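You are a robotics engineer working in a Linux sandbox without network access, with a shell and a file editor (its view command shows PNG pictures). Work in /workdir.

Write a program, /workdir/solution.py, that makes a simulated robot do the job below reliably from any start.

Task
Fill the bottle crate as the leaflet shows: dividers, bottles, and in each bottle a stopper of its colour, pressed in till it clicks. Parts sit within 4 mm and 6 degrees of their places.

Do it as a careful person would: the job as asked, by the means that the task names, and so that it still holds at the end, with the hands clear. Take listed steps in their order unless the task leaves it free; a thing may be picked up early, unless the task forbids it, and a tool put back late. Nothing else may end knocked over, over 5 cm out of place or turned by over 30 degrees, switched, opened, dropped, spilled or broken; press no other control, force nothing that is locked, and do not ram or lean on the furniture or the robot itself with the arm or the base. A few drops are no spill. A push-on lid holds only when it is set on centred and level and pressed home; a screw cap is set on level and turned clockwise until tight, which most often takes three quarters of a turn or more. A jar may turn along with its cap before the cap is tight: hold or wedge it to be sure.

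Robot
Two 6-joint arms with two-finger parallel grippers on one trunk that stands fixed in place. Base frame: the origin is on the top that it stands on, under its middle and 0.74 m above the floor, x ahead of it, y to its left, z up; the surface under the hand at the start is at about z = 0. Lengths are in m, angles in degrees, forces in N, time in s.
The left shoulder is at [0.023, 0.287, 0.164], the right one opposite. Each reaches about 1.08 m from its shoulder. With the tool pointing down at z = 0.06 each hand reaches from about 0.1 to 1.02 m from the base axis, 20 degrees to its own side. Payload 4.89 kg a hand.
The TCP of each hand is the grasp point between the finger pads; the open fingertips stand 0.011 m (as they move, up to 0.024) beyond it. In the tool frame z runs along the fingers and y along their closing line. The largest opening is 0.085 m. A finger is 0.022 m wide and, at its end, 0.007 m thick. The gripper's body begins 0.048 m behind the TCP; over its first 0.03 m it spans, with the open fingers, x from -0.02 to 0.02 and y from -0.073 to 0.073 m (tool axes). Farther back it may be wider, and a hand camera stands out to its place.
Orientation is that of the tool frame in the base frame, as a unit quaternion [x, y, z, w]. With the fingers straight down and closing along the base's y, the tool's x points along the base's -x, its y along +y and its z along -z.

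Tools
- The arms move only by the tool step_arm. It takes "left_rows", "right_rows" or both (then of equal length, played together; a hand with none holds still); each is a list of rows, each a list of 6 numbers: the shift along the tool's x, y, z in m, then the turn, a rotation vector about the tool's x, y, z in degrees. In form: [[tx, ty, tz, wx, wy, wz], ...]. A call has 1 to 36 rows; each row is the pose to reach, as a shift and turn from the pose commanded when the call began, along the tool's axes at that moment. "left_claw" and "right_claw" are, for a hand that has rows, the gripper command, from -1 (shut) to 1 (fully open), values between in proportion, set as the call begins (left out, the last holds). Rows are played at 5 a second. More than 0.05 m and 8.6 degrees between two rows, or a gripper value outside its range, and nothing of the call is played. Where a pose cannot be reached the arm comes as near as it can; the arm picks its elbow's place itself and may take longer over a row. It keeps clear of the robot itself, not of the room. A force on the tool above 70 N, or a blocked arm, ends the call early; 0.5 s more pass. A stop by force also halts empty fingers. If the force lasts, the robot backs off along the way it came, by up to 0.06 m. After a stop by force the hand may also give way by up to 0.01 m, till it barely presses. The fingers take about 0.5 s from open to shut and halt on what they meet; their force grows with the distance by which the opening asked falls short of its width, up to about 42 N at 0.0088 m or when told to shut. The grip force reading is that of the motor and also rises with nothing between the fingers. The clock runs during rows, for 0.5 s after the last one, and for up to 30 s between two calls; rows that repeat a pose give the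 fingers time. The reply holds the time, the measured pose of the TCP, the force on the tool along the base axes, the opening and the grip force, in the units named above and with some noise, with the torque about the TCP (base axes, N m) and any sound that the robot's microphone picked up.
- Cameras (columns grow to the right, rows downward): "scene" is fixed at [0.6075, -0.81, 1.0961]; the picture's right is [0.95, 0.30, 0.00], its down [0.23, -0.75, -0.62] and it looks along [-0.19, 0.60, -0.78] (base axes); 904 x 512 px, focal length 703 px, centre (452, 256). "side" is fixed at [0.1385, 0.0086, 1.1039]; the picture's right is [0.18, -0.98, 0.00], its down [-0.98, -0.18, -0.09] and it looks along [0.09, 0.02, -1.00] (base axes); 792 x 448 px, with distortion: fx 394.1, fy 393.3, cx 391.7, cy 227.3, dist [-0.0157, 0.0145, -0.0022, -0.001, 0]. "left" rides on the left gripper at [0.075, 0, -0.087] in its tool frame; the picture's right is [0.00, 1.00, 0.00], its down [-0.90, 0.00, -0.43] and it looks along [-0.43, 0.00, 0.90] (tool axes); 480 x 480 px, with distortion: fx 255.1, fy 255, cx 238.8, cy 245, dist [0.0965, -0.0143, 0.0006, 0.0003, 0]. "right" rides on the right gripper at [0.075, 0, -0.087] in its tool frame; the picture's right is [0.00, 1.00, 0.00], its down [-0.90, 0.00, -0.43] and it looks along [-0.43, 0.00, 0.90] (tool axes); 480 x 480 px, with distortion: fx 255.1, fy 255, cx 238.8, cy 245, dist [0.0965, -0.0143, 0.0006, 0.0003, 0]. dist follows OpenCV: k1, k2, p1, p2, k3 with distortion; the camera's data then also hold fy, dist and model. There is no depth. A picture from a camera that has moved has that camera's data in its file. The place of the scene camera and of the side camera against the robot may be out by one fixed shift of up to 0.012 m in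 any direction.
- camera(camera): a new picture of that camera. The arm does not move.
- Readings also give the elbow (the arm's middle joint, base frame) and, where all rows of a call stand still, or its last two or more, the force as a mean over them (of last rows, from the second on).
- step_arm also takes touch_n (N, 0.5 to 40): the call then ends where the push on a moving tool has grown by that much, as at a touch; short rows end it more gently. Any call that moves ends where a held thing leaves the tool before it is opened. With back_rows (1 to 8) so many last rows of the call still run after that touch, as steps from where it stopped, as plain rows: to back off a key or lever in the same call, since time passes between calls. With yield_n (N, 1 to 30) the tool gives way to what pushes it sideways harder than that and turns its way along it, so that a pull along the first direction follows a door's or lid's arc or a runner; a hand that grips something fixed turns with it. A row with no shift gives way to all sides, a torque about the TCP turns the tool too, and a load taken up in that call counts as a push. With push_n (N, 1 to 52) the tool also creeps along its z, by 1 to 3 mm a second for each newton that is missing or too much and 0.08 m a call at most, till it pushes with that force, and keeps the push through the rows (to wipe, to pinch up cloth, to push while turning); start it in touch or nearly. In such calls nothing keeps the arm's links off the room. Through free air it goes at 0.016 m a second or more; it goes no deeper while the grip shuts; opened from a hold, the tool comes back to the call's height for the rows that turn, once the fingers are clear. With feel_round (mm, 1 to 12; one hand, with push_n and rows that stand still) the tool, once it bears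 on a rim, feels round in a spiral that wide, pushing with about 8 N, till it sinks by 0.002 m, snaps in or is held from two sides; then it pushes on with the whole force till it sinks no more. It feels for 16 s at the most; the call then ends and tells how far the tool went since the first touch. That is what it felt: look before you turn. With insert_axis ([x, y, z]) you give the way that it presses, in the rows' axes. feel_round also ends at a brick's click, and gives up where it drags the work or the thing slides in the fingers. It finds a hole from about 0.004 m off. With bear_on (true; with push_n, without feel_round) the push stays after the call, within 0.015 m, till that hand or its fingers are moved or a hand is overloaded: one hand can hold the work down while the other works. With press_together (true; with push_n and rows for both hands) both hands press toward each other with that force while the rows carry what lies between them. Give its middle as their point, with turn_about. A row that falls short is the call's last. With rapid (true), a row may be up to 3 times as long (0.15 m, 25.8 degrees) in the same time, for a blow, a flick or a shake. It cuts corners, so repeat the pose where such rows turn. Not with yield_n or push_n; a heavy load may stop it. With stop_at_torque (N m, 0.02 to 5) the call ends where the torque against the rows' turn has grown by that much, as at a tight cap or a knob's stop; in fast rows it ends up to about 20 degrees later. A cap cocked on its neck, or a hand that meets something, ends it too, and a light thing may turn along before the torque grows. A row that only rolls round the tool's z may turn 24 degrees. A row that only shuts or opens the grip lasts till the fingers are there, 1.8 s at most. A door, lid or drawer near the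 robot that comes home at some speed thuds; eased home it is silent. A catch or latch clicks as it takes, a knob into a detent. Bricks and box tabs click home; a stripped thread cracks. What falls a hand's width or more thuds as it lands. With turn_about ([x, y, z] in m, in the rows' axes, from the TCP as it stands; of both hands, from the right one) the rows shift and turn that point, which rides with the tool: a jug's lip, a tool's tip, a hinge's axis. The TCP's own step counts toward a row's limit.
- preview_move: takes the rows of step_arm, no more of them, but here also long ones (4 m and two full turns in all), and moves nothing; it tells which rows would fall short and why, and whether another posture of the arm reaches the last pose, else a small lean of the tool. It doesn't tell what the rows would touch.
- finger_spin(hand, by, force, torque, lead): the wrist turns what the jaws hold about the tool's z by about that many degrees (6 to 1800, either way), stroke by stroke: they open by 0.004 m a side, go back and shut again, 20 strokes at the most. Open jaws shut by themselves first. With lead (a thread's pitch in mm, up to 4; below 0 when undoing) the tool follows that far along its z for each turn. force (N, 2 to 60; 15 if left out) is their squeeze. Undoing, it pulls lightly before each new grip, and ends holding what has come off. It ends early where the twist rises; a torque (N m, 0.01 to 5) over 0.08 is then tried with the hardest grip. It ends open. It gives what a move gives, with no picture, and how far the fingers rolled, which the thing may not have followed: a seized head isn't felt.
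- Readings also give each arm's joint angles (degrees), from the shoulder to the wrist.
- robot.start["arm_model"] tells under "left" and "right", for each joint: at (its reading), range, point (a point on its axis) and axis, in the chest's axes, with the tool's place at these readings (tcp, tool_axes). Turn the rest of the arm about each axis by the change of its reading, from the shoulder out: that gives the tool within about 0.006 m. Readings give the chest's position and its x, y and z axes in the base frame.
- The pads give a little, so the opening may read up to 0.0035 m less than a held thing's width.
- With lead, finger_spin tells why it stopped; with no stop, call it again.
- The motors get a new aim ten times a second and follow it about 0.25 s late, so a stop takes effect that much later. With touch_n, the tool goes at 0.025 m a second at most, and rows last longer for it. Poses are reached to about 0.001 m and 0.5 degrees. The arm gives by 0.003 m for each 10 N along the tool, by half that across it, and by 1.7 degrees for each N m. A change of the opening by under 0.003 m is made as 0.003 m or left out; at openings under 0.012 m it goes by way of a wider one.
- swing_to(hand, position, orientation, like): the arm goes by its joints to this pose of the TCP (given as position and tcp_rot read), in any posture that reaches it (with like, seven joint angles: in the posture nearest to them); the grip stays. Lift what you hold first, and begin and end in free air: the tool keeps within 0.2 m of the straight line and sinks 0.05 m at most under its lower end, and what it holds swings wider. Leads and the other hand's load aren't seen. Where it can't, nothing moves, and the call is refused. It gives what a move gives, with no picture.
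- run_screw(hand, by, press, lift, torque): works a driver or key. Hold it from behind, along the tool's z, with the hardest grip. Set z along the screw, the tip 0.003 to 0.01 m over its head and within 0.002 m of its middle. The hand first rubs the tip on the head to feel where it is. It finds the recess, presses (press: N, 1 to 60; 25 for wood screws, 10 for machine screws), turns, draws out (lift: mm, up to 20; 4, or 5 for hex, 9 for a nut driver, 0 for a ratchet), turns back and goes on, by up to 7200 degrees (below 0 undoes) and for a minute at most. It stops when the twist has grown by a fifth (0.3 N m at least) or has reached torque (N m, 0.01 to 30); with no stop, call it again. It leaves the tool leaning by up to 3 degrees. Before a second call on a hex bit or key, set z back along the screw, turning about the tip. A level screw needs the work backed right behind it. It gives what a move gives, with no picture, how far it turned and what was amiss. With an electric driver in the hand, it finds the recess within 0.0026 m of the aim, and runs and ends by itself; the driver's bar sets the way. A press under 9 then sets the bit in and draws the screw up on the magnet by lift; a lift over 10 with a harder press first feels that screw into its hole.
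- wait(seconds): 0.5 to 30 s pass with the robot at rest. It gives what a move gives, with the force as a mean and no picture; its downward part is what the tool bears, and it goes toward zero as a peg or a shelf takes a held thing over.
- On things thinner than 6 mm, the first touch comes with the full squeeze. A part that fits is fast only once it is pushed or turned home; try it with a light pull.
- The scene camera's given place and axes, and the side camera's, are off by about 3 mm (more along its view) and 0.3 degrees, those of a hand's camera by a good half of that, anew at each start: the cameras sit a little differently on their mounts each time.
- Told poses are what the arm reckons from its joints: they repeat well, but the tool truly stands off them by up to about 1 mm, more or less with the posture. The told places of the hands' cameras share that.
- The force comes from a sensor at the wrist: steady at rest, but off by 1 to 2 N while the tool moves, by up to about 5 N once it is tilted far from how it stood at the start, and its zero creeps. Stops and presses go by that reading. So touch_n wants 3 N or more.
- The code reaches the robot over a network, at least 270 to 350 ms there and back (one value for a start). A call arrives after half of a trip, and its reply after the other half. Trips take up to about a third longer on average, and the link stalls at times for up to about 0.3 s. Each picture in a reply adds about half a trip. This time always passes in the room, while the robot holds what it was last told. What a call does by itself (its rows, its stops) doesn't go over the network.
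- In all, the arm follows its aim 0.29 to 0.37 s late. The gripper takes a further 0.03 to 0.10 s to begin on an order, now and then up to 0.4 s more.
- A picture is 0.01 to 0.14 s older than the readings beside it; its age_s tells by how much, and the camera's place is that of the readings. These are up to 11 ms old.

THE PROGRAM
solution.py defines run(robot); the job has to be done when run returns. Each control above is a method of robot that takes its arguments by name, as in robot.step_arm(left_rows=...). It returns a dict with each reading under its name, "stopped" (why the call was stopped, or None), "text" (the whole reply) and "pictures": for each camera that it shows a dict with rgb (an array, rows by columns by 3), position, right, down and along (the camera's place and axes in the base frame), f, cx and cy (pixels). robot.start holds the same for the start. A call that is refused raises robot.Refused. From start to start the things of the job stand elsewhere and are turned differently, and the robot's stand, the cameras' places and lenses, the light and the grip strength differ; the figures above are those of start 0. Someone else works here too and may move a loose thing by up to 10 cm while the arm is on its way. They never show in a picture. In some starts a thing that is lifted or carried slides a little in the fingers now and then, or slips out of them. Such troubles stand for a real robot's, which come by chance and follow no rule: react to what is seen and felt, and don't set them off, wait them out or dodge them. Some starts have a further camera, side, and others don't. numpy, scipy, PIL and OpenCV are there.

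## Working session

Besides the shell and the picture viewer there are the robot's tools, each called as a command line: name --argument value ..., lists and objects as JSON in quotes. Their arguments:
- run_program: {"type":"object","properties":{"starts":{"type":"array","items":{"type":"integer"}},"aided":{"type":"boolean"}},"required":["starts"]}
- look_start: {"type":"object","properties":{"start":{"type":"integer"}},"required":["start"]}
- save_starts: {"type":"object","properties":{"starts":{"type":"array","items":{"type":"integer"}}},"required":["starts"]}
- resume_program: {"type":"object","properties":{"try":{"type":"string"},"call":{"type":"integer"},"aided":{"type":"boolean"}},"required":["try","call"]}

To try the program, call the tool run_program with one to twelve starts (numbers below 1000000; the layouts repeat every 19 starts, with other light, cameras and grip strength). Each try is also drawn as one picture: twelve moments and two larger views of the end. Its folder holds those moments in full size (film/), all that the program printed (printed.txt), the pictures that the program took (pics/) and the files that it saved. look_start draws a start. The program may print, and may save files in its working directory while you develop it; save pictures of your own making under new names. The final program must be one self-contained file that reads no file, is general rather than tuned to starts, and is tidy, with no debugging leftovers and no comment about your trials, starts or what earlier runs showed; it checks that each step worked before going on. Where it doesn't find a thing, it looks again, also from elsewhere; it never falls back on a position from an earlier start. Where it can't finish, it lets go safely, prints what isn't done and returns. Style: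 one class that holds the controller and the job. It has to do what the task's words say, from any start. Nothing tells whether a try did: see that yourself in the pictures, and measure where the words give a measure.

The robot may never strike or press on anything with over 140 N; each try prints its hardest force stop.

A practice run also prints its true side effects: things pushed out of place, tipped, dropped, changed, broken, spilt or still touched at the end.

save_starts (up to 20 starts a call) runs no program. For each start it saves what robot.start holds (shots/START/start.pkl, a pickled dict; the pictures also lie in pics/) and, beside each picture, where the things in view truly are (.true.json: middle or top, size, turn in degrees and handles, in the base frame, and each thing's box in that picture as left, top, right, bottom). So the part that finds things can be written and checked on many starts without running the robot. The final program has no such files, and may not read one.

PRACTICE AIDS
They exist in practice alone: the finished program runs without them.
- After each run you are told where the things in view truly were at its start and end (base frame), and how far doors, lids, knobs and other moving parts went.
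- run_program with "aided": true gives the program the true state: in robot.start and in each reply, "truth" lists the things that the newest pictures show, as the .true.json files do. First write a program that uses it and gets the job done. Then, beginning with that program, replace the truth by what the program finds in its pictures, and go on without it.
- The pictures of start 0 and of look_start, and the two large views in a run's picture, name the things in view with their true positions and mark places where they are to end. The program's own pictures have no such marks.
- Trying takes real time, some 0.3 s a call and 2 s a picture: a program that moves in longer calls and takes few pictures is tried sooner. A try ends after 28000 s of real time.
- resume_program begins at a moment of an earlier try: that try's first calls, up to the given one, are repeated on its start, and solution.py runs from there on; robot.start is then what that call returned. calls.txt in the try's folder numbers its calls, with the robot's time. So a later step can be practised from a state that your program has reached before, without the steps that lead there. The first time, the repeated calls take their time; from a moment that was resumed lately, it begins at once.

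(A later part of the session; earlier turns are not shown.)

```bash
cd /workdir && wc -l src/*.py && cat src/50_job.py
```

```text
   163 src/00_head.py
   470 src/10_arm.py
    98 src/20_view.py
    37 src/25_colour.py
   311 src/30_find.py
   199 src/35_fit.py
   159 src/40_survey.py
   559 src/50_job.py
     4 src/90_run.py
    28 src/dev_armprobe.py
    57 src/dev_collect.py
    53 src/dev_common.py
    42 src/dev_div_only.py
    18 src/dev_drag_tail.py
    18 src/dev_drop_tail.py
    17 src/dev_dropdiv_tail.py
    10 src/dev_ext_only.py
    15 src/dev_housing_only.py
    11 src/dev_lean_tail.py
    23 src/dev_probe.py
    31 src/dev_pull_tail.py
    34 src/dev_real_only.py
    30 src/dev_selfprobe.py
    27 src/dev_shoulderprobe.py
    12 src/dev_tilt_tail.py
    87 src/dev_truth.py
    39 src/dev_truth_only.py
  2552 total

    # ------------------------------------------------------------------ handling parts

    @classmethod
    @functools.cache
    def holds_of(cls, kind):
        """The ways to hold a part, each with the tool's pose in the part's frame.

        hover: the distance from which the hand looks first. direct: whether it suits the part's seat.
        """
        def holds(width, site, past, hover, leans, direct, cost=0):
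            return [SimpleNamespace(
                width=width, opening=width + 0.016, hover=hover, cost=cost,
                lean=lean, direct=direct and abs(lean) <= 45,
                tool=cls.backed_off(site @ cls.tool_pose((0, 0, 0), 0, lean), cls.fingertip(width) - past))
                for lean in leans]

        if kind == "divider":
            faces, corner = cls.pose((-0.025, 0, 0.048)), cls.pose((-0.034, 0, 0.056))
            edges = [cls.pose((x, 0, 0.032), 0, -90) @ cls.pose(yaw=yaw)
                     for x in (-0.045, -0.028) for yaw in (-90, 90)]
            return (holds(0.006, faces, 0.006, 0.07, (0,), True)
                    + holds(0.006, faces, 0.006, 0.07, (-15,), True, cost=0.5)
                    + holds(0.006, faces, 0.006, 0.07, (7, 20, 30, -30), True, cost=1)
                    + holds(0.006, corner, 0.006, 0.07, (-45,), True, cost=1)
                    + [hold for site in edges
                       for hold in holds(0.064, site, 0.004, 0.07, (-75, -45, 0, 45, 75), False)])
        if kind == "bottle":
            neck, body = cls.pose((0, 0, 0.145)), cls.pose((0, 0, 0.06))
            return (holds(0.03, neck, 0.02, 0.065, range(-45, 46, 15), True)
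                    + holds(0.05, body, 0.012, 0.07, (-75, -60, 60, 75), False))
        return holds(0.03, cls.pose((0, 0, 0.022)), 0.006, 0.055, range(-165, 181, 15), True)

    @classmethod
    @functools.cache
    def turns_of(cls, kind, step=15):
        """The turns about its own axis that leave a part as it is."""
        return np.array([cls.pose(yaw=yaw) for yaw in range(0, 360, 180 if kind == "divider" else step)])

    def workable(self, poses):
        """Which tool poses do not point up and are among those that close along the most level line."""
        slant = np.abs(poses[:, 2, 1])
        return (self.tilt_of(poses) > 100) & (slant < slant.min() + 0.12)

    @staticmethod
    def target(pose, hover, around=(), cost=0, **more):
        """A pose for a part. hover: the height from which it is lowered. around: what it may touch."""
        return SimpleNamespace(pose=pose, hover=hover, around=around, cost=cost, **more)

    @staticmethod
    def aside_for(load):
        """How far beside its target a part hovers, along the tool's level axes, so that it hides nothing."""
        if load.thing.kind == "stopper" and load.hold.direct:
            return np.array([0.0015 * max(load.hold.lean, 0), 0, 0])
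        return np.array([0.012, -0.015, 0]) * (load.thing.kind == "divider")

    def placings(self, hand, load, targets):
        """The ways to bring a load down on one of the targets, as options."""
        options, turns = [], self.turns_of(load.thing.kind)
        for target in targets:
            poses = target.pose @ turns @ np.linalg.inv(load.grip)
            usable = self.workable(poses)
            if not usable.any():
                continue
            heights = np.linspace(target.hover, 0, 4)
            tracks = np.array([[self.raised(pose, height) for height in heights] for pose in poses[usable]])
            for track in tracks:
                aside = self.apply(self.pose(yaw=self.yaw_of(track[0])), self.aside_for(load))
                track[:2, :3, 3] += aside, aside / 2
            scene = dict(opening=load.hold.opening, ignore=[load.thing, *target.around])
            costs = self.rate(hand, tracks, load=load, **scene)
            leaving = self.rate(hand, self.backed_off(tracks[:, -1:], load.hold.hover), **scene)
            costs[np.isinf(leaving)] = np.inf
            options += [self.option(hand, track, cost, ignore=target.around, target=target, turn=turn)
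                        for track, cost, turn in zip(tracks, costs + target.cost, turns[usable])]
        return options

    def grasps(self, part, targets, direct=False):
        """The ways to take a part that also let it be brought to one of the targets, as options."""
        options, ignore = [], [part, *self.things_under(part)]
        for hand, hold in itertools.product(self.HANDS, self.holds_of(part.kind)):
            poses = part.pose @ self.turns_of(part.kind) @ hold.tool
            poses = poses[self.workable(poses)]
            if direct and not hold.direct or not len(poses):
                continue
            tracks = np.array([self.grasp_track(part, hold, pose) for pose in poses])
            costs = self.rate(hand, tracks, opening=hold.opening, ignore=ignore) + hold.cost
            costs += 0.25 * self.hold_uses[hand, id(hold)]
            rise = tracks[:, -1, 2, 3] - poses[:, 2, 3]
            costs += np.where(rise < 0.007, 150 * rise, np.inf)
            if np.isinf(costs).all():
                continue
            load = SimpleNamespace(thing=part, hold=hold, grip=np.linalg.inv(hold.tool))
            for placing in sorted(self.placings(hand, load, targets), key=lambda o: o.cost)[:1]:
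                options += [self.option(hand, track, cost, hold.opening, ignore, placing.track[0],
                                        part=part, hold=hold)
                            for track, cost in zip(tracks, costs + placing.cost) if np.isfinite(cost)]
        return options

    def could_take(self, part, pose, targets, direct=False):
        """Whether there would be a grasp for a part if it were at another pose."""
        now, part.pose = part.pose, pose
        options = self.grasps(part, targets, direct)
        part.pose = now
        return bool(options)

    def things_under(self, part):
        """The wooden things whose tops are no higher than the part's lowest point."""
        return [thing for thing in self.things if thing.kind in ("rack", "block", "crate")
                and getattr(self, thing.kind.upper())[2] < self.bottom_of(part) + 0.005]

    def grasp_track(self, part, hold, grasp):
        """Hover, half way, lifted and grasp. The grasp is raised until the fingers clear the ground."""
        spheres = self.gripper_spheres(hold.width)
        lowest = np.min(self.apply(grasp, spheres[:, :3])[:, 2] - spheres[:, 3])
        grasp = self.raised(grasp, max(self.bottom_of(part) + 0.0015 - lowest, 0))
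        return np.array([self.backed_off(grasp, hold.hover), self.backed_off(grasp, hold.hover / 2),
                         self.raised(grasp, 0.025), grasp])

    def allowing_for_lag(self, hand, goal):
        """The pose to command so that the tool, which stands a little off its aim, gets to a goal."""
        return self.pose((self.aim[hand] - self.measured(hand))[:3, 3] * (1, 1, 0)) @ goal

    def pick(self, option, spots):
        """Looks at the part that the hand has come to, takes it and lifts it. Does nothing if the
        part rests otherwise than the grasp was planned for.

        spots: where it is to be set down, if it is not to go to its seat.
        """
        hand, part, hold = option.hand, option.part, option.hold
        if not self.measure(part, self.look(hand)):
            self.doubt(part)
        poses = part.pose @ self.turns_of(part.kind, 1) @ hold.tool
        nearest = np.argmin(np.abs(poses - option.track[-1]).sum(axis=(1, 2)))
        track = self.grasp_track(part, hold, poses[nearest])
        joints = self.joints_for(hand, track)
        gaps = self.clearance(hand, joints, hold.opening, ignore=option.ignore, other=None)
        shift = self.offset(option.track[-1], track[-1])
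        if np.linalg.norm(shift[:3]) > 0.012 or np.linalg.norm(shift[3:]) > 15 or gaps.min() < 0.002:
            return
        self.move(hand, self.backed_off(track[-1], hold.hover * 0.7))
        if self.feel(hand, self.allowing_for_lag(hand, track[-1]), 0.005, 5) > 0.003:
            raise RuntimeError(f"the fingers met something on their way to the {part.kind}")
        self.set_fingers(hand, 0)
        if abs(self.opening(hand) - hold.width) > 0.0035:
            raise RuntimeError(f"the fingers did not close on the {part.kind}")
        lift = max(self.ground_under(self.middle_of(part)) - self.bottom_of(part), 0) + 0.02
        back = [self.target(part.pose, lift + 0.02, self.known("rack"))] * bool(self.tilt_of(part.pose) < 2)
        self.held[hand] = SimpleNamespace(thing=part, hold=hold, grip=np.linalg.solve(track[-1], part.pose),
                                          spots=spots or back, tries=0 if spots else 3, place=None)
        part.clues, part.packed, part.askew = [], False, False
        self.move(hand, self.raised(self.aim[hand], lift), stride=0.015)

    def doubt(self, thing):
        """A thing did not show in a close view: the second time, it is taken off the map."""
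        thing.misses += 1
        if thing.misses > 1 and not thing.packed:
            self.forget(thing)
        raise RuntimeError(f"the {thing.kind} does not show where it should be")

    def release(self, hand, pose):
        """Lets go of a part that has come to rest at a pose, draws back and looks that it stays."""
        load, self.held[hand] = self.held[hand], None
        load.thing.pose = pose
        load.thing.askew = bool(load.thing.kind == "divider" and self.tilt_of(pose) > 30)
        self.set_fingers(hand, load.hold.opening)
        self.move(hand, self.backed_off(self.aim[hand], load.hold.hover))
        if not self.measure(load.thing, self.look(hand)) and not load.thing.packed:
            self.lose(hand, load, "did not stay as it was set down")

    def stands_for(self, part):
        """The places where a part can be set down, as lists of targets, the most useful ones first."""
        if part.kind == "divider":
            return [self.spots_near(part, self.pose()), self.spots_at_crate()]
        return [self.spots_near(part, rest) for rest in self.resting_poses(part.kind)[:3]]

    def spots_at_crate(self):
        """A divider cannot be righted in one grip. On end against the crate's wall, it can be taken anew."""
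        crate, on_end = self.crate(), self.resting_poses("divider")[-1]
        inside = [self.pose((self.CELL_PITCH / 2, side * 0.042, self.CRATE_FLOOR), side * 90, 9)
                  for side in (-1, 1)]
        outside = [self.pose((side * (self.CRATE[0] / 2 + 0.016), y, 0), 90 + side * 90, 9)
                   for side in (-1, 1) for y in (-0.03, 0.03)]
        return [self.target(crate.pose @ foot @ self.pose(yaw=yaw) @ on_end, 0.09, [crate], cost)
                for feet, cost in ((inside, 0), (outside, 1)) for foot in feet for yaw in (-90, 90)]

    def openness(self, part):
        """How good a place each cell of the table is for a part: free, well seen and within reach."""
        room = self.room_at(self.cells, [part])
        from_feet = np.minimum(*(np.linalg.norm(self.cells - foot, axis=-1) for foot in self.foot.values()))
        low, high = self.table_edges
        inner = np.all((self.cells[..., :2] > low + 0.1) & (self.cells[..., :2] < high - 0.15), axis=-1)
        worth = (np.minimum(room, 0.14) + np.minimum(from_feet, 0.3) - self.unseen / 5
                 - 0.2 * np.linalg.norm((self.cells - part.pose[:3, 3])[..., :2], axis=-1))
        return np.where(inner & (room > 0.05), worth, -np.inf)

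    def spots_near(self, part, rest):
        """Free places on the table on which a part can be left in a resting pose, as targets."""
        worth, targets = self.openness(part), []
        round_about = part.kind != "divider" and abs(rest[2, 2]) > 0.99
        for rank in range(5):
            cell = self.cells[np.unravel_index(np.argmax(worth), worth.shape)]
            worth[np.linalg.norm(self.cells - cell, axis=-1) < 0.11] = -np.inf
            targets += [self.target(self.pose((*cell[:2], 0), yaw) @ rest, 0.04, cost=0.2 * rank)
                        for yaw in range(0, 360, 360 if round_about else 45)]
        return targets

    def carry(self, hand, targets):
        """Takes the held part over the best of the targets. Returns that option, or None.

        The more often a step has called for this, the less readily the same hold is chosen again.
        """
        load = self.held[hand]
        self.hold_uses[hand, id(load.hold)] += 1
        return self.go_to_best(self.placings(hand, load, targets))

    def goal_for(self, option, place):
        """The tool's pose that brings the held part, as it now sits in the fingers, to a place.

        None if that is far from what the option was planned for, or if the arm has no room for it.
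        """
        load = self.held[option.hand]
        goal = place @ np.linalg.inv(load.grip)
        track = [self.raised(goal, height) for height in np.linspace(option.target.hover, 0, 4)]
        gaps = self.clearance(option.hand, self.joints_for(option.hand, track), load.hold.opening, load,
                              option.ignore, other=None)
        shift = self.offset(option.track[-1], goal)
        return goal if np.linalg.norm(shift[:3]) < 0.012 and gaps.min() > 0 else None

    def put_down(self, hand):
        """Sets the held part down where it is meant to go, or else in any way that it can. The fingers
        first open just enough for it to settle between them."""
        load = self.held[hand]
        for spots, _ in itertools.product((load.spots, *self.stands_for(load.thing)), range(2)):
            option = self.carry(hand, spots)
            if option is None:
                continue
            self.measure_load(hand, self.look(hand))
            place = option.target.pose @ option.turn
            goal = self.goal_for(option, place)
            if goal is not None:
                self.move(hand, self.raised(goal, option.target.hover - 0.015))
                self.feel(hand, self.raised(goal, -0.006), 0.002, 4)
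                self.set_fingers(hand, load.hold.width + 0.0065)
                return self.release(hand, place)
        self.feel(hand, self.raised(self.aim[hand], -0.005 - self.bottom_of(load.thing)), 0.005, 4)
        self.held[hand] = None
        self.set_fingers(hand, load.hold.opening)
< truncated lines 277-301 >
... useful = (index for index in order[:50]
                  if clashes[index] < 0.003 and self.could_take(part, poses[index, -1], targets))
        return [(moves[index, -1], costs[index]) for index in list(itertools.islice(useful, 4)) or order[:4]]

    def pulls(self, part, target):
        """The ways to draw a part over the table, as options: under the fingertips, or a stopper also in
        any pinch that there is room for."""
        ignore, middle = [part, *self.things_under(part)], self.middle_of(part)
        spheres = self.part_spheres(part)
        top = np.max(self.apply(part.pose, spheres[:, :3])[:, 2] + spheres[:, 3])
        contacts = [(False, 0.04 * (part.kind == "divider"), top, 0, 3)]
        if part.kind == "stopper":
            low = self.bottom_of(part) + 0.008
            contacts += [(True, 0.048, low, aside, 50 * abs(aside)) for aside in (-0.008, 0, 0.008)]
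        options = []
        for (move, cost), hand, (pinch, opening, height, aside, handicap) in itertools.product(
                self.ways_out(part, ignore, target), self.HANDS, contacts):
            poses = [self.tool_pose((*middle[:2], height), yaw, lean)
                     @ self.pose((aside, 0, -self.fingertip(opening)))
                     for yaw in range(0, 360, 15) for lean in range(-30, 31, 15)]
            tracks = np.array([[self.raised(pose, 0.05), *self.between(pose, move @ pose, (0, 0.5, 1))]
                               for pose in poses])
            costs = self.rate(hand, tracks, opening=opening, ignore=ignore) + cost + handicap
            options += [self.option(hand, track, cost, opening, ignore, move=move, pinch=pinch)
                        for track, cost in zip(tracks, costs)]
        return options

    def drag(self, part, option):
        """Draws a part that lies too close to something away from it. Does nothing if a first close
        look at the part changes what is known of it."""
        hand, touch = option.hand, option.track[1]
        if not part.measured and self.measure(part, self.look(hand)):
            return
        if option.pinch:
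            self.feel(hand, touch, 0.003, 4)
            self.set_fingers(hand, 0)
            self.feel(hand, self.raised(option.move @ self.aim[hand], 0.003), 0.004, 8)
            self.set_fingers(hand, option.opening)
        elif self.feel(hand, self.raised(touch, -0.012), 0.002, 3):
            way = self.between(self.aim[hand], option.move @ self.aim[hand], np.linspace(0, 1, 36))
            self.play(hand, way, push_n=6 if part.kind == "divider" else 4)
        part.pose, part.clues, part.measured = option.move @ part.pose, [], False
        self.move(hand, self.raised(self.aim[hand], 0.07), opening=0.05)
        if not self.measure(part, self.look(hand)):
            self.forget(part)

    # ------------------------------------------------------------------ the job

    def seats(self):
        """The leaflet's steps. The crate's x runs from left to right, as the robot sees it.

        entry: how deep the part goes into its seat.
        """
        pitch, floor = self.CELL_PITCH, self.CRATE_FLOOR
        seats = [SimpleNamespace(kind="divider", colour=None, pose=self.pose((x, 0, floor), 90), entry=0.062)
                 for x in (-pitch / 2, pitch / 2)]
        for kind, height, entry in (("bottle", floor, 0.064), ("stopper", floor + self.STOPPER_SEAT, 0.014)):
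            seats += [SimpleNamespace(kind=kind, colour=colour, entry=entry,
                                      pose=self.pose((column * pitch, y, height)))
                      for column, colour in enumerate(self.COLUMNS, -1) for y in (pitch / 2, -pitch / 2)]
        return seats

    def crate(self):
        return max(self.need("crate"), key=lambda thing: thing.quality)

    def occupant(self, seat, kind=None):
        """The part that sits in a seat, or the one of another kind in the same cell."""
        place = self.crate().pose @ seat.pose
        for thing in self.known(kind or seat.kind, seat.colour):
            if thing.packed and np.linalg.norm(self.offset(place, thing.pose)[:2]) < 0.02:
                return thing
        return None

    def target_for(self, seat):
        """Where a seat is now; base is the thing that takes the part."""
        crate = self.crate()
        if seat.kind == "stopper":
            bottle = self.occupant(seat, "bottle")
            if bottle is None:
                raise RuntimeError("the stopper's bottle is not in its cell")
            mouth = self.raised(bottle.pose, self.STOPPER_SEAT)
            return self.target(mouth, seat.entry + 0.05, [bottle], base=bottle)
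        dividers = [thing for thing in self.known("divider") if thing.packed]
        return self.target(crate.pose @ seat.pose, seat.entry + 0.03, [crate, *dividers], base=crate)

    def fetch(self, seat):
        """Picks up a part for a seat, or else something that has to be set down anew first."""
        parts = self.need(seat.kind, seat.colour, lambda thing: not thing.packed)
        target = self.target_for(seat)
        for options, spots in self.plans(parts, target):
            option = self.go_to_best(options)
            if option:
                return self.pick(option, spots)
        for part in parts:
            if part.kind == "stopper" or self.bottom_of(part) + 0.03 > self.middle_of(part)[2]:
                option = self.go_to_best(self.pulls(part, target))
                if option:
                    return self.drag(part, option)
        for part in parts:
            self.forget(part)
        raise RuntimeError(f"no {seat.kind} can be reached")

    def plans(self, parts, target):
        """Grasps to try, each with the spots where the thing is then set down, if it is."""
        direct = [self.grasps(part, [target], direct=True) for part in parts]
        for options in sorted(filter(None, direct), key=lambda options: min(o.cost for o in options)):
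            yield options, []
        for thing, spots, handy in self.detours(parts):
            if self.grasps(thing, spots):
                spots = [spot for spot in spots
                         if not handy or self.could_take(thing, spot.pose, [target], direct=True)]
                yield self.grasps(thing, spots), spots

    def detours(self, parts):
        """Things to set down elsewhere, each with the spots for it and whether these have to be handy
        for the seat: a part that has to be turned upright, or a bottle that stands in the way."""
        upset = [part for part in parts if self.tilt_of(part.pose) > 30]
        yield from ((part, spots, True) for part in upset for spots in self.stands_for(part))
        centres = np.array([*self.foot.values(), *(part.pose[:3, 3] for part in parts)])
        distances = {t.serial: np.linalg.norm(centres - t.pose[:3, 3], axis=1).min() for t in self.things}
        for bottle in sorted(self.known("bottle"), key=lambda t: distances[t.serial]):
            if not bottle.packed and bottle not in parts and distances[bottle.serial] < 0.15:
                yield bottle, self.spots_near(bottle, self.pose()), False
        upright = [part for part in parts if part not in upset]
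        yield from ((part, spots, True) for part in upright for spots in self.stands_for(part))
        yield from ((part, spots, False) for part in upset for spots in self.stands_for(part))

    def way_in(self, load, goal, entry):
        """The tool's poses from just above a seat into its mouth.

        A divider goes in corner first and bears on that groove's end, so that the other corner fits.
        """
        if load.thing.kind != "divider":
            return [self.raised(goal, entry + height) for height in (0.006, -0.008)]
        side = np.sign(np.linalg.inv(load.grip)[0, 3])
        corner = load.grip @ self.pose((side * self.DIVIDER[0] / 2, 0, 0.005))
        return [self.raised(goal, entry + height) @ corner @ self.pose((side * push, 0, 0), 0, side * tilt)
                @ np.linalg.inv(corner)
                for height, push, tilt in ((0.006, -0.002, 6), (-0.005, -0.002, 6), (-0.005, 0.001, 6),
                                           (-0.005, 0.001, 0), (-0.011, 0.0007, 0))]

    def lower_into(self, hand, goal, entry):
        """Lowers the held part by touch; where it lands on the rim, it tries beside that spot.

        Returns how far above its seat the part has stopped.
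        """
        load = self.held[hand]
        self.move(hand, self.raised(self.way_in(load, goal, entry)[0], 0.002), stride=0.015)
        goal = self.allowing_for_lag(hand, goal)
        level = self.pose(yaw=self.yaw_of(goal))[:3, :3]
        snug = load.thing.kind == "divider"
        for x, y in self.ACROSS_GROOVE if snug else self.ROUND_MOUTH:
            beside = self.pose(level @ (x, y, 0) / 1000) @ goal
            start, *way = self.way_in(load, beside, entry)
            if x or y:
                self.move(hand, start)
            if self.feel(hand, way, 0.001, 4) < 0.002:
                break
        else:
            return entry
        end = self.raised(way[-1], beside[2, 3] - way[-1][2, 3])
        for height, stride, touch in ((0.005, 0.003, 20 if snug else 5), (-0.005, 0.001, 5)):
            short = height + self.feel(hand, self.raised(end, height), stride, touch)
            if short > height + 0.001:
                break
        return short

    def insert(self, hand, seat):
        """Brings the held part over its seat, lines it up by sight and lowers it in."""
        load, target = self.held[hand], self.target_for(seat)
        load.tries -= 1
        load.place = None
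        option = self.carry(hand, [target])
        if option is None:
            raise RuntimeError(f"no free way to the {seat.kind}'s seat")
        view = self.look(hand)
        if not self.measure(target.base, view):
            self.doubt(target.base)
        self.measure_load(hand, view)
        place = self.target_for(seat).pose @ option.turn
        goal = self.goal_for(option, place)
        if goal is None:
            load.tries += 1
            return
        load.place, clicks = place, self.clicks
        short = self.lower_into(hand, goal, seat.entry)
        if short > (0.012 if seat.kind == "divider" else 0.006):
            raise RuntimeError(f"the {seat.kind} stopped {short * 1000:.0f} mm above its seat")
        load.thing.packed, load.thing.clicked = True, self.clicks > clicks
        self.release(hand, place)

    def press_home(self, stopper):
        """Presses a stopper with the shut fingertips, harder and harder until it clicks."""
        above = (*stopper.pose[:2, 3], self.CRATE_FLOOR + self.STOPPER_SEAT + 0.03 + self.fingertip(0))
        tracks = np.array([[self.raised(self.tool_pose(above, yaw), height) for height in (0.02, 0)]
                           for yaw in range(0, 360, 15)])
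        options = [self.option(hand, track, cost, 0, [stopper]) for hand in self.HANDS
                   for track, cost in zip(tracks, self.rate(hand, tracks, opening=0.02, ignore=[stopper]))]
        option = self.go_to_best(options)
        if option is None:
            raise RuntimeError("no free way to press the stopper")
        hand, clicks = option.hand, self.clicks
        if self.feel(hand, self.raised(option.track[-1], -0.008), 0.003, 4) < 0.002:
            self.forget(stopper)
            raise RuntimeError("there is no stopper in the bottle")
        for force in (12, 22, 32, 42, 52):
            if self.clicks == clicks:
                self.play(hand, [self.aim[hand]] * 8, push_n=force)
        self.move(hand, self.raised(option.track[-1], 0.04))
        stopper.clicked = self.clicks > clicks
        if not stopper.clicked:
            raise RuntimeError("the stopper did not click")

    def recover(self):
        """After trouble: empty fingers open, a hand that is down among things rises, and what has
        fallen is looked for."""
        if self.last_pose is not None:
            hand, start = self.last_pose
            self.failed_poses.append(self.last_pose)
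            self.last_pose = None
            if not self.held[hand] and self.opening(hand) < 0.07:
                self.set_fingers(hand, self.opening(hand) + 0.014)
            if np.linalg.norm(self.offset(self.aim[hand], start)[:3]) < 0.12:
                self.move(hand, self.raised(self.aim[hand], max(start[2, 3] - self.aim[hand][2, 3], 0)))
        if self.lost:
            (hand, load), self.lost = self.lost, None
            self.robot.wait(seconds=2)
            if load.place is not None:
                load.thing.pose, load.thing.packed = load.place, True
                self.things.append(load.thing)
                if not self.measure(load.thing, self.look(hand)):
                    self.forget(load.thing)
            self.explore(self.all_found)

    def advance(self, seat):
        """Takes the next action toward filling a seat. Returns whether it is filled."""
        if not self.surveyed:
            self.survey()
        hand = next((hand for hand in self.HANDS if self.held[hand]), None)
        part = None if hand else self.occupant(seat)
        if hand and self.held[hand].tries:
            self.insert(hand, seat)
        elif hand:
            self.put_down(hand)
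        elif part is None:
            self.fetch(seat)
        elif seat.kind == "stopper" and not part.clicked:
            self.press_home(part)
        else:
            return True
        return False

    def complete(self, seat):
        """Works on one step until it is done. Returns whether it is."""
        self.failed_poses, self.hold_uses = [], collections.Counter()
        troubled, troubles = False, 0
        for _ in range(40):
            try:
                if troubled:
                    self.recover()
                troubled = False
                if self.advance(seat):
                    return True
            except Exception as trouble:
                troubled, troubles = True, troubles + 1
                print(f"Trying again: {trouble}.")
                if troubles > 12:
                    break
        return False

    def withdraw(self):
        """Sets down what is still held and takes both hands up, clear of everything."""
        for hand in self.HANDS:
            try:
                self.recover()
                if self.held[hand]:
                    self.put_down(hand)
                poses = self.skeleton(hand, self.rest_postures(hand)[:6])[0]
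                self.go_to_best([self.option(hand, pose[None], rank) for rank, pose in enumerate(poses)])
            except Exception as trouble:
                print(f"The {hand} hand could not be withdrawn: {trouble}.")

    def run(self):
        left = list(itertools.dropwhile(self.complete, self.seats()))
        self.withdraw()
        names = [" ".join(filter(None, (seat.colour, seat.kind))) for seat in left]
        print("Not done: " + ", ".join(names) + "." if left else "The crate is filled.")
```

```bash
cd /workdir && sed -n 272,305p src/50_job.py; cat src/00_head.py
```

```text
        order, targets = np.argsort(costs), [target, *itertools.chain(*self.stands_for(part))]
        useful = (index for index in order[:50]
                  if clashes[index] < 0.003 and self.could_take(part, poses[index, -1], targets))
        return [(moves[index, -1], costs[index]) for index in list(itertools.islice(useful, 4)) or order[:4]]

    def pulls(self, part, target):
        """The ways to draw a part over the table, as options: under the fingertips, or a stopper also in
        any pinch that there is room for."""
        ignore, middle = [part, *self.things_under(part)], self.middle_of(part)
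        spheres = self.part_spheres(part)
        top = np.max(self.apply(part.pose, spheres[:, :3])[:, 2] + spheres[:, 3])
        contacts = [(False, 0.04 * (part.kind == "divider"), top, 0, 3)]
        if part.kind == "stopper":
            low = self.bottom_of(part) + 0.008
            contacts += [(True, 0.048, low, aside, 50 * abs(aside)) for aside in (-0.008, 0, 0.008)]
        options = []
        for (move, cost), hand, (pinch, opening, height, aside, handicap) in itertools.product(
                self.ways_out(part, ignore, target), self.HANDS, contacts):
            poses = [self.tool_pose((*middle[:2], height), yaw, lean)
                     @ self.pose((aside, 0, -self.fingertip(opening)))
                     for yaw in range(0, 360, 15) for lean in range(-30, 31, 15)]
            tracks = np.array([[self.raised(pose, 0.05), *self.between(pose, move @ pose, (0, 0.5, 1))]
                               for pose in poses])
            costs = self.rate(hand, tracks, opening=opening, ignore=ignore) + cost + handicap
            options += [self.option(hand, track, cost, opening, ignore, move=move, pinch=pinch)
                        for track, cost in zip(tracks, costs)]
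        return options

    def drag(self, part, option):
        """Draws a part that lies too close to something away from it. Does nothing if a first close
        look at the part changes what is known of it."""
        hand, touch = option.hand, option.track[1]
        if not part.measured and self.measure(part, self.look(hand)):
            return
"""Fills the liqueur crate as its leaflet shows: dividers, bottles, stoppers."""
import collections
import functools
import itertools
import re
from types import SimpleNamespace

import cv2
import numpy as np
from scipy import ndimage
from scipy.optimize import least_squares
from scipy.spatial.transform import Rotation


class CrateFiller:
    """Controller and job. Lengths are in m, angles in degrees, poses are 4 x 4 matrices.

    The hand cameras keep a map of the things on the table. Each part is measured from close by before
    it is taken, and again together with its seat before it goes in by touch. A step that does not work
    out raises RuntimeError; the job then looks again and retries.

    The records that are passed around:
        thing   an entry of the map: kind, colour and pose; packed once it sits in the crate, askew if
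                it has fallen and may rest in any pose
        view    a picture of a hand's camera, with the pose of its lens
        load    what a hand holds: the thing, the hold, and grip, the thing's pose in the tool frame
        seat    a step of the leaflet: a sort of part and its pose in the crate
        target  a pose in the base frame at which a part can be set down
        option  a short track of tool poses for one hand, with its cost
    """

    HANDS = ("left", "right")

    # The arm's links.
    SHOULDER_HEIGHT, UPPER_ARM, FOREARM = 0.164, 0.425, 0.392
    WRIST_SIDE, WRIST_LINK, WRIST_TO_TCP = 0.134, 0.1, 0.242
    ARM_FOOT, FULL_OPENING = ((0.082, 0), (0.082, 0.1)), 0.085

    # Angles of shoulder and elbow that hold the hand high over the table.
    HIGH_POSTURES = ((0, 85), (-20, 100), (-12, 70), (15, 45), (-38, 105), (-20, 50))

    # The light side face of a finger's pad in the tool frame, with the fingers fully open.
    PAD_Y, PAD_Z = (0.044, 0.0491), (-0.0268, 0.0069)

    # The parts. Round ones are given as (radius, height) from the foot up.
    CRATE = np.array([0.204, 0.142, 0.07])
    CRATE_FLOOR, CRATE_WALL, CELL_PITCH = 0.008, 0.012, 0.062
    DIVIDER = np.array([0.127, 0.006, 0.064])
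    RACK = np.array([0.1, 0.096, 0.026])
    RACK_FLOOR = 0.012
    BLOCK = np.array([0.17, 0.118, 0.02])
    LEAFLET = np.array([0.42, 0.186, 0.265])
    BOTTLE_BODY = ((0.0238, 0), (0.025, 0.003), (0.025, 0.088), (0.0244, 0.0955), (0.0222, 0.103),
                   (0.0195, 0.109), (0.0153, 0.1142))
    BOTTLE_NECK = ((0.013, 0.117), (0.0147, 0.142), (0.0142, 0.15))
    BOTTLE_MOUTH = ((0.0088, 0.15),)
    STOPPER_HEAD = ((0.015, 0.014), (0.015, 0.0278), (0.0135, 0.03))
    STOPPER_SHANK = ((0.0075, 0), (0.009, 0.002), (0.009, 0.014))
    STOPPER_LYING_TILT, STOPPER_SEAT = 62, 0.136

    # The table's brown as log(g^2 / (r b)) and log(r / b) / 2, before a camera's own cast is known.
    TABLE_TONE = (-0.14, 0.23)
    PALE = {"wood", "cream", "milk", "paper"}

    # Where a part is tried, in mm along the tool's x and y, until it finds its seat.
    ACROSS_GROOVE = ((0, 0), (0, 1.3), (0, -1.3), (0, 2.4), (0, -2.4))
    ROUND_MOUTH = ((0, 0), (2, 0), (-2, 0), (0, 2), (0, -2), (4, 0), (-4, 0))

    # The leaflet's columns from left to right, which is also the order of its steps.
    COLUMNS = ("cream", "red", "green")

    # The sorts of parts, as kind and colour. There are two of each.
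    PARTS = (("divider", None), *itertools.product(("bottle", "stopper"), COLUMNS))

    # The things on the table, from the smallest up.
    KINDS = ("stopper", "divider", "bottle", "rack", "block", "crate", "leaflet")

    def __init__(self, robot):
        self.robot = robot
        self.state = robot.start
        model = robot.start["arm_model"]
        self.foot = {h: np.array(model[h]["point"][0]) * [1, 1, 0] for h in self.HANDS}
        self.mirror = {"left": np.array([1.0, -1, 1]), "right": np.ones(3)}
        self.joint_range = {h: np.delete(model[h]["range"], 2, axis=0).T for h in self.HANDS}
        self.aim = {h: self.measured(h) for h in self.HANDS}
        self.told_mount = {h: np.linalg.solve(self.aim[h], self.lens_pose(robot.start["pictures"][h]))
                           for h in self.HANDS}
        self.mount = dict(self.told_mount)
        self.rays = {h: self.rays_of(robot.start["pictures"][h]) for h in self.HANDS}
        self.mount_trust = dict.fromkeys(self.HANDS, 0.7)
        self.held = dict.fromkeys(self.HANDS)
        self.random = np.random.default_rng(0)
        self.things = []
        self.surveyed = False
        self.fallen = set()
        self.lost = None
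        self.crate_frame = self.pose(yaw=-90)
        self.table_tones = {h: [] for h in self.HANDS}
        self.serial = itertools.count()
        self.clicks = 0
        self.last_pose = None
        self.failed_poses = []
        self.hold_uses = collections.Counter()
        self.cells = np.stack(np.meshgrid(np.arange(0, 0.85, 0.02), np.arange(-0.8, 0.9, 0.02), [0.02],
                                          indexing="ij"), axis=-1)[:, :, 0]
        self.unseen = np.ones(self.cells.shape[:2])
        self.table_votes = np.zeros((2, *self.unseen.shape))
        self.table_edges = np.zeros((2, 2))
        self.walls = np.max([self.arm_extent(h) for h in self.HANDS], axis=0) + 0.03

    # ------------------------------------------------------------------ poses

    @staticmethod
    def pose(position=(0, 0, 0), yaw=0.0, pitch=0.0):
        """A frame turned about z by yaw, then about its own y by pitch."""
        frame = np.eye(4)
        frame[:3, :3] = Rotation.from_euler("ZY", [yaw, pitch], degrees=True).as_matrix()
        frame[:3, 3] = position
        return frame

    @classmethod
    def tool_pose(cls, position, yaw=0.0, lean=0.0):
        """The tool pointing down; with lean above 0 its fingers swing to the camera's side."""
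        return cls.pose(position, yaw, 180 + lean)

    @classmethod
    def raised(cls, frame, height):
        return cls.pose((0, 0, height)) @ frame

    @classmethod
    def backed_off(cls, frame, distance):
        return frame @ cls.pose((0, 0, -distance))

    @staticmethod
    def apply(frame, points):
        return np.asarray(points, float) @ frame[:3, :3].T + frame[:3, 3]

    @staticmethod
    def offset(start, end):
        """Shift and rotation vector that lead from one pose to another, in the first one's axes."""
        step = np.linalg.solve(start, end)
        return np.r_[step[:3, 3], Rotation.from_matrix(step[:3, :3]).as_rotvec(degrees=True)]

    @staticmethod
    def displaced(frame, offset):
        step = np.eye(4)
        step[:3, :3] = Rotation.from_rotvec(offset[3:], degrees=True).as_matrix()
        step[:3, 3] = offset[:3]
        return frame @ step

    @classmethod
    def between(cls, start, end, shares):
        offset = cls.offset(start, end)
        return np.array([cls.displaced(start, offset * share) for share in shares])

    @staticmethod
    def yaw_of(frame):
        return np.degrees(np.arctan2(-frame[0, 1], frame[1, 1]))

    @staticmethod
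    def tilt_of(frame):
        return np.degrees(np.arccos(np.clip(frame[..., 2, 2], -1, 1)))
```

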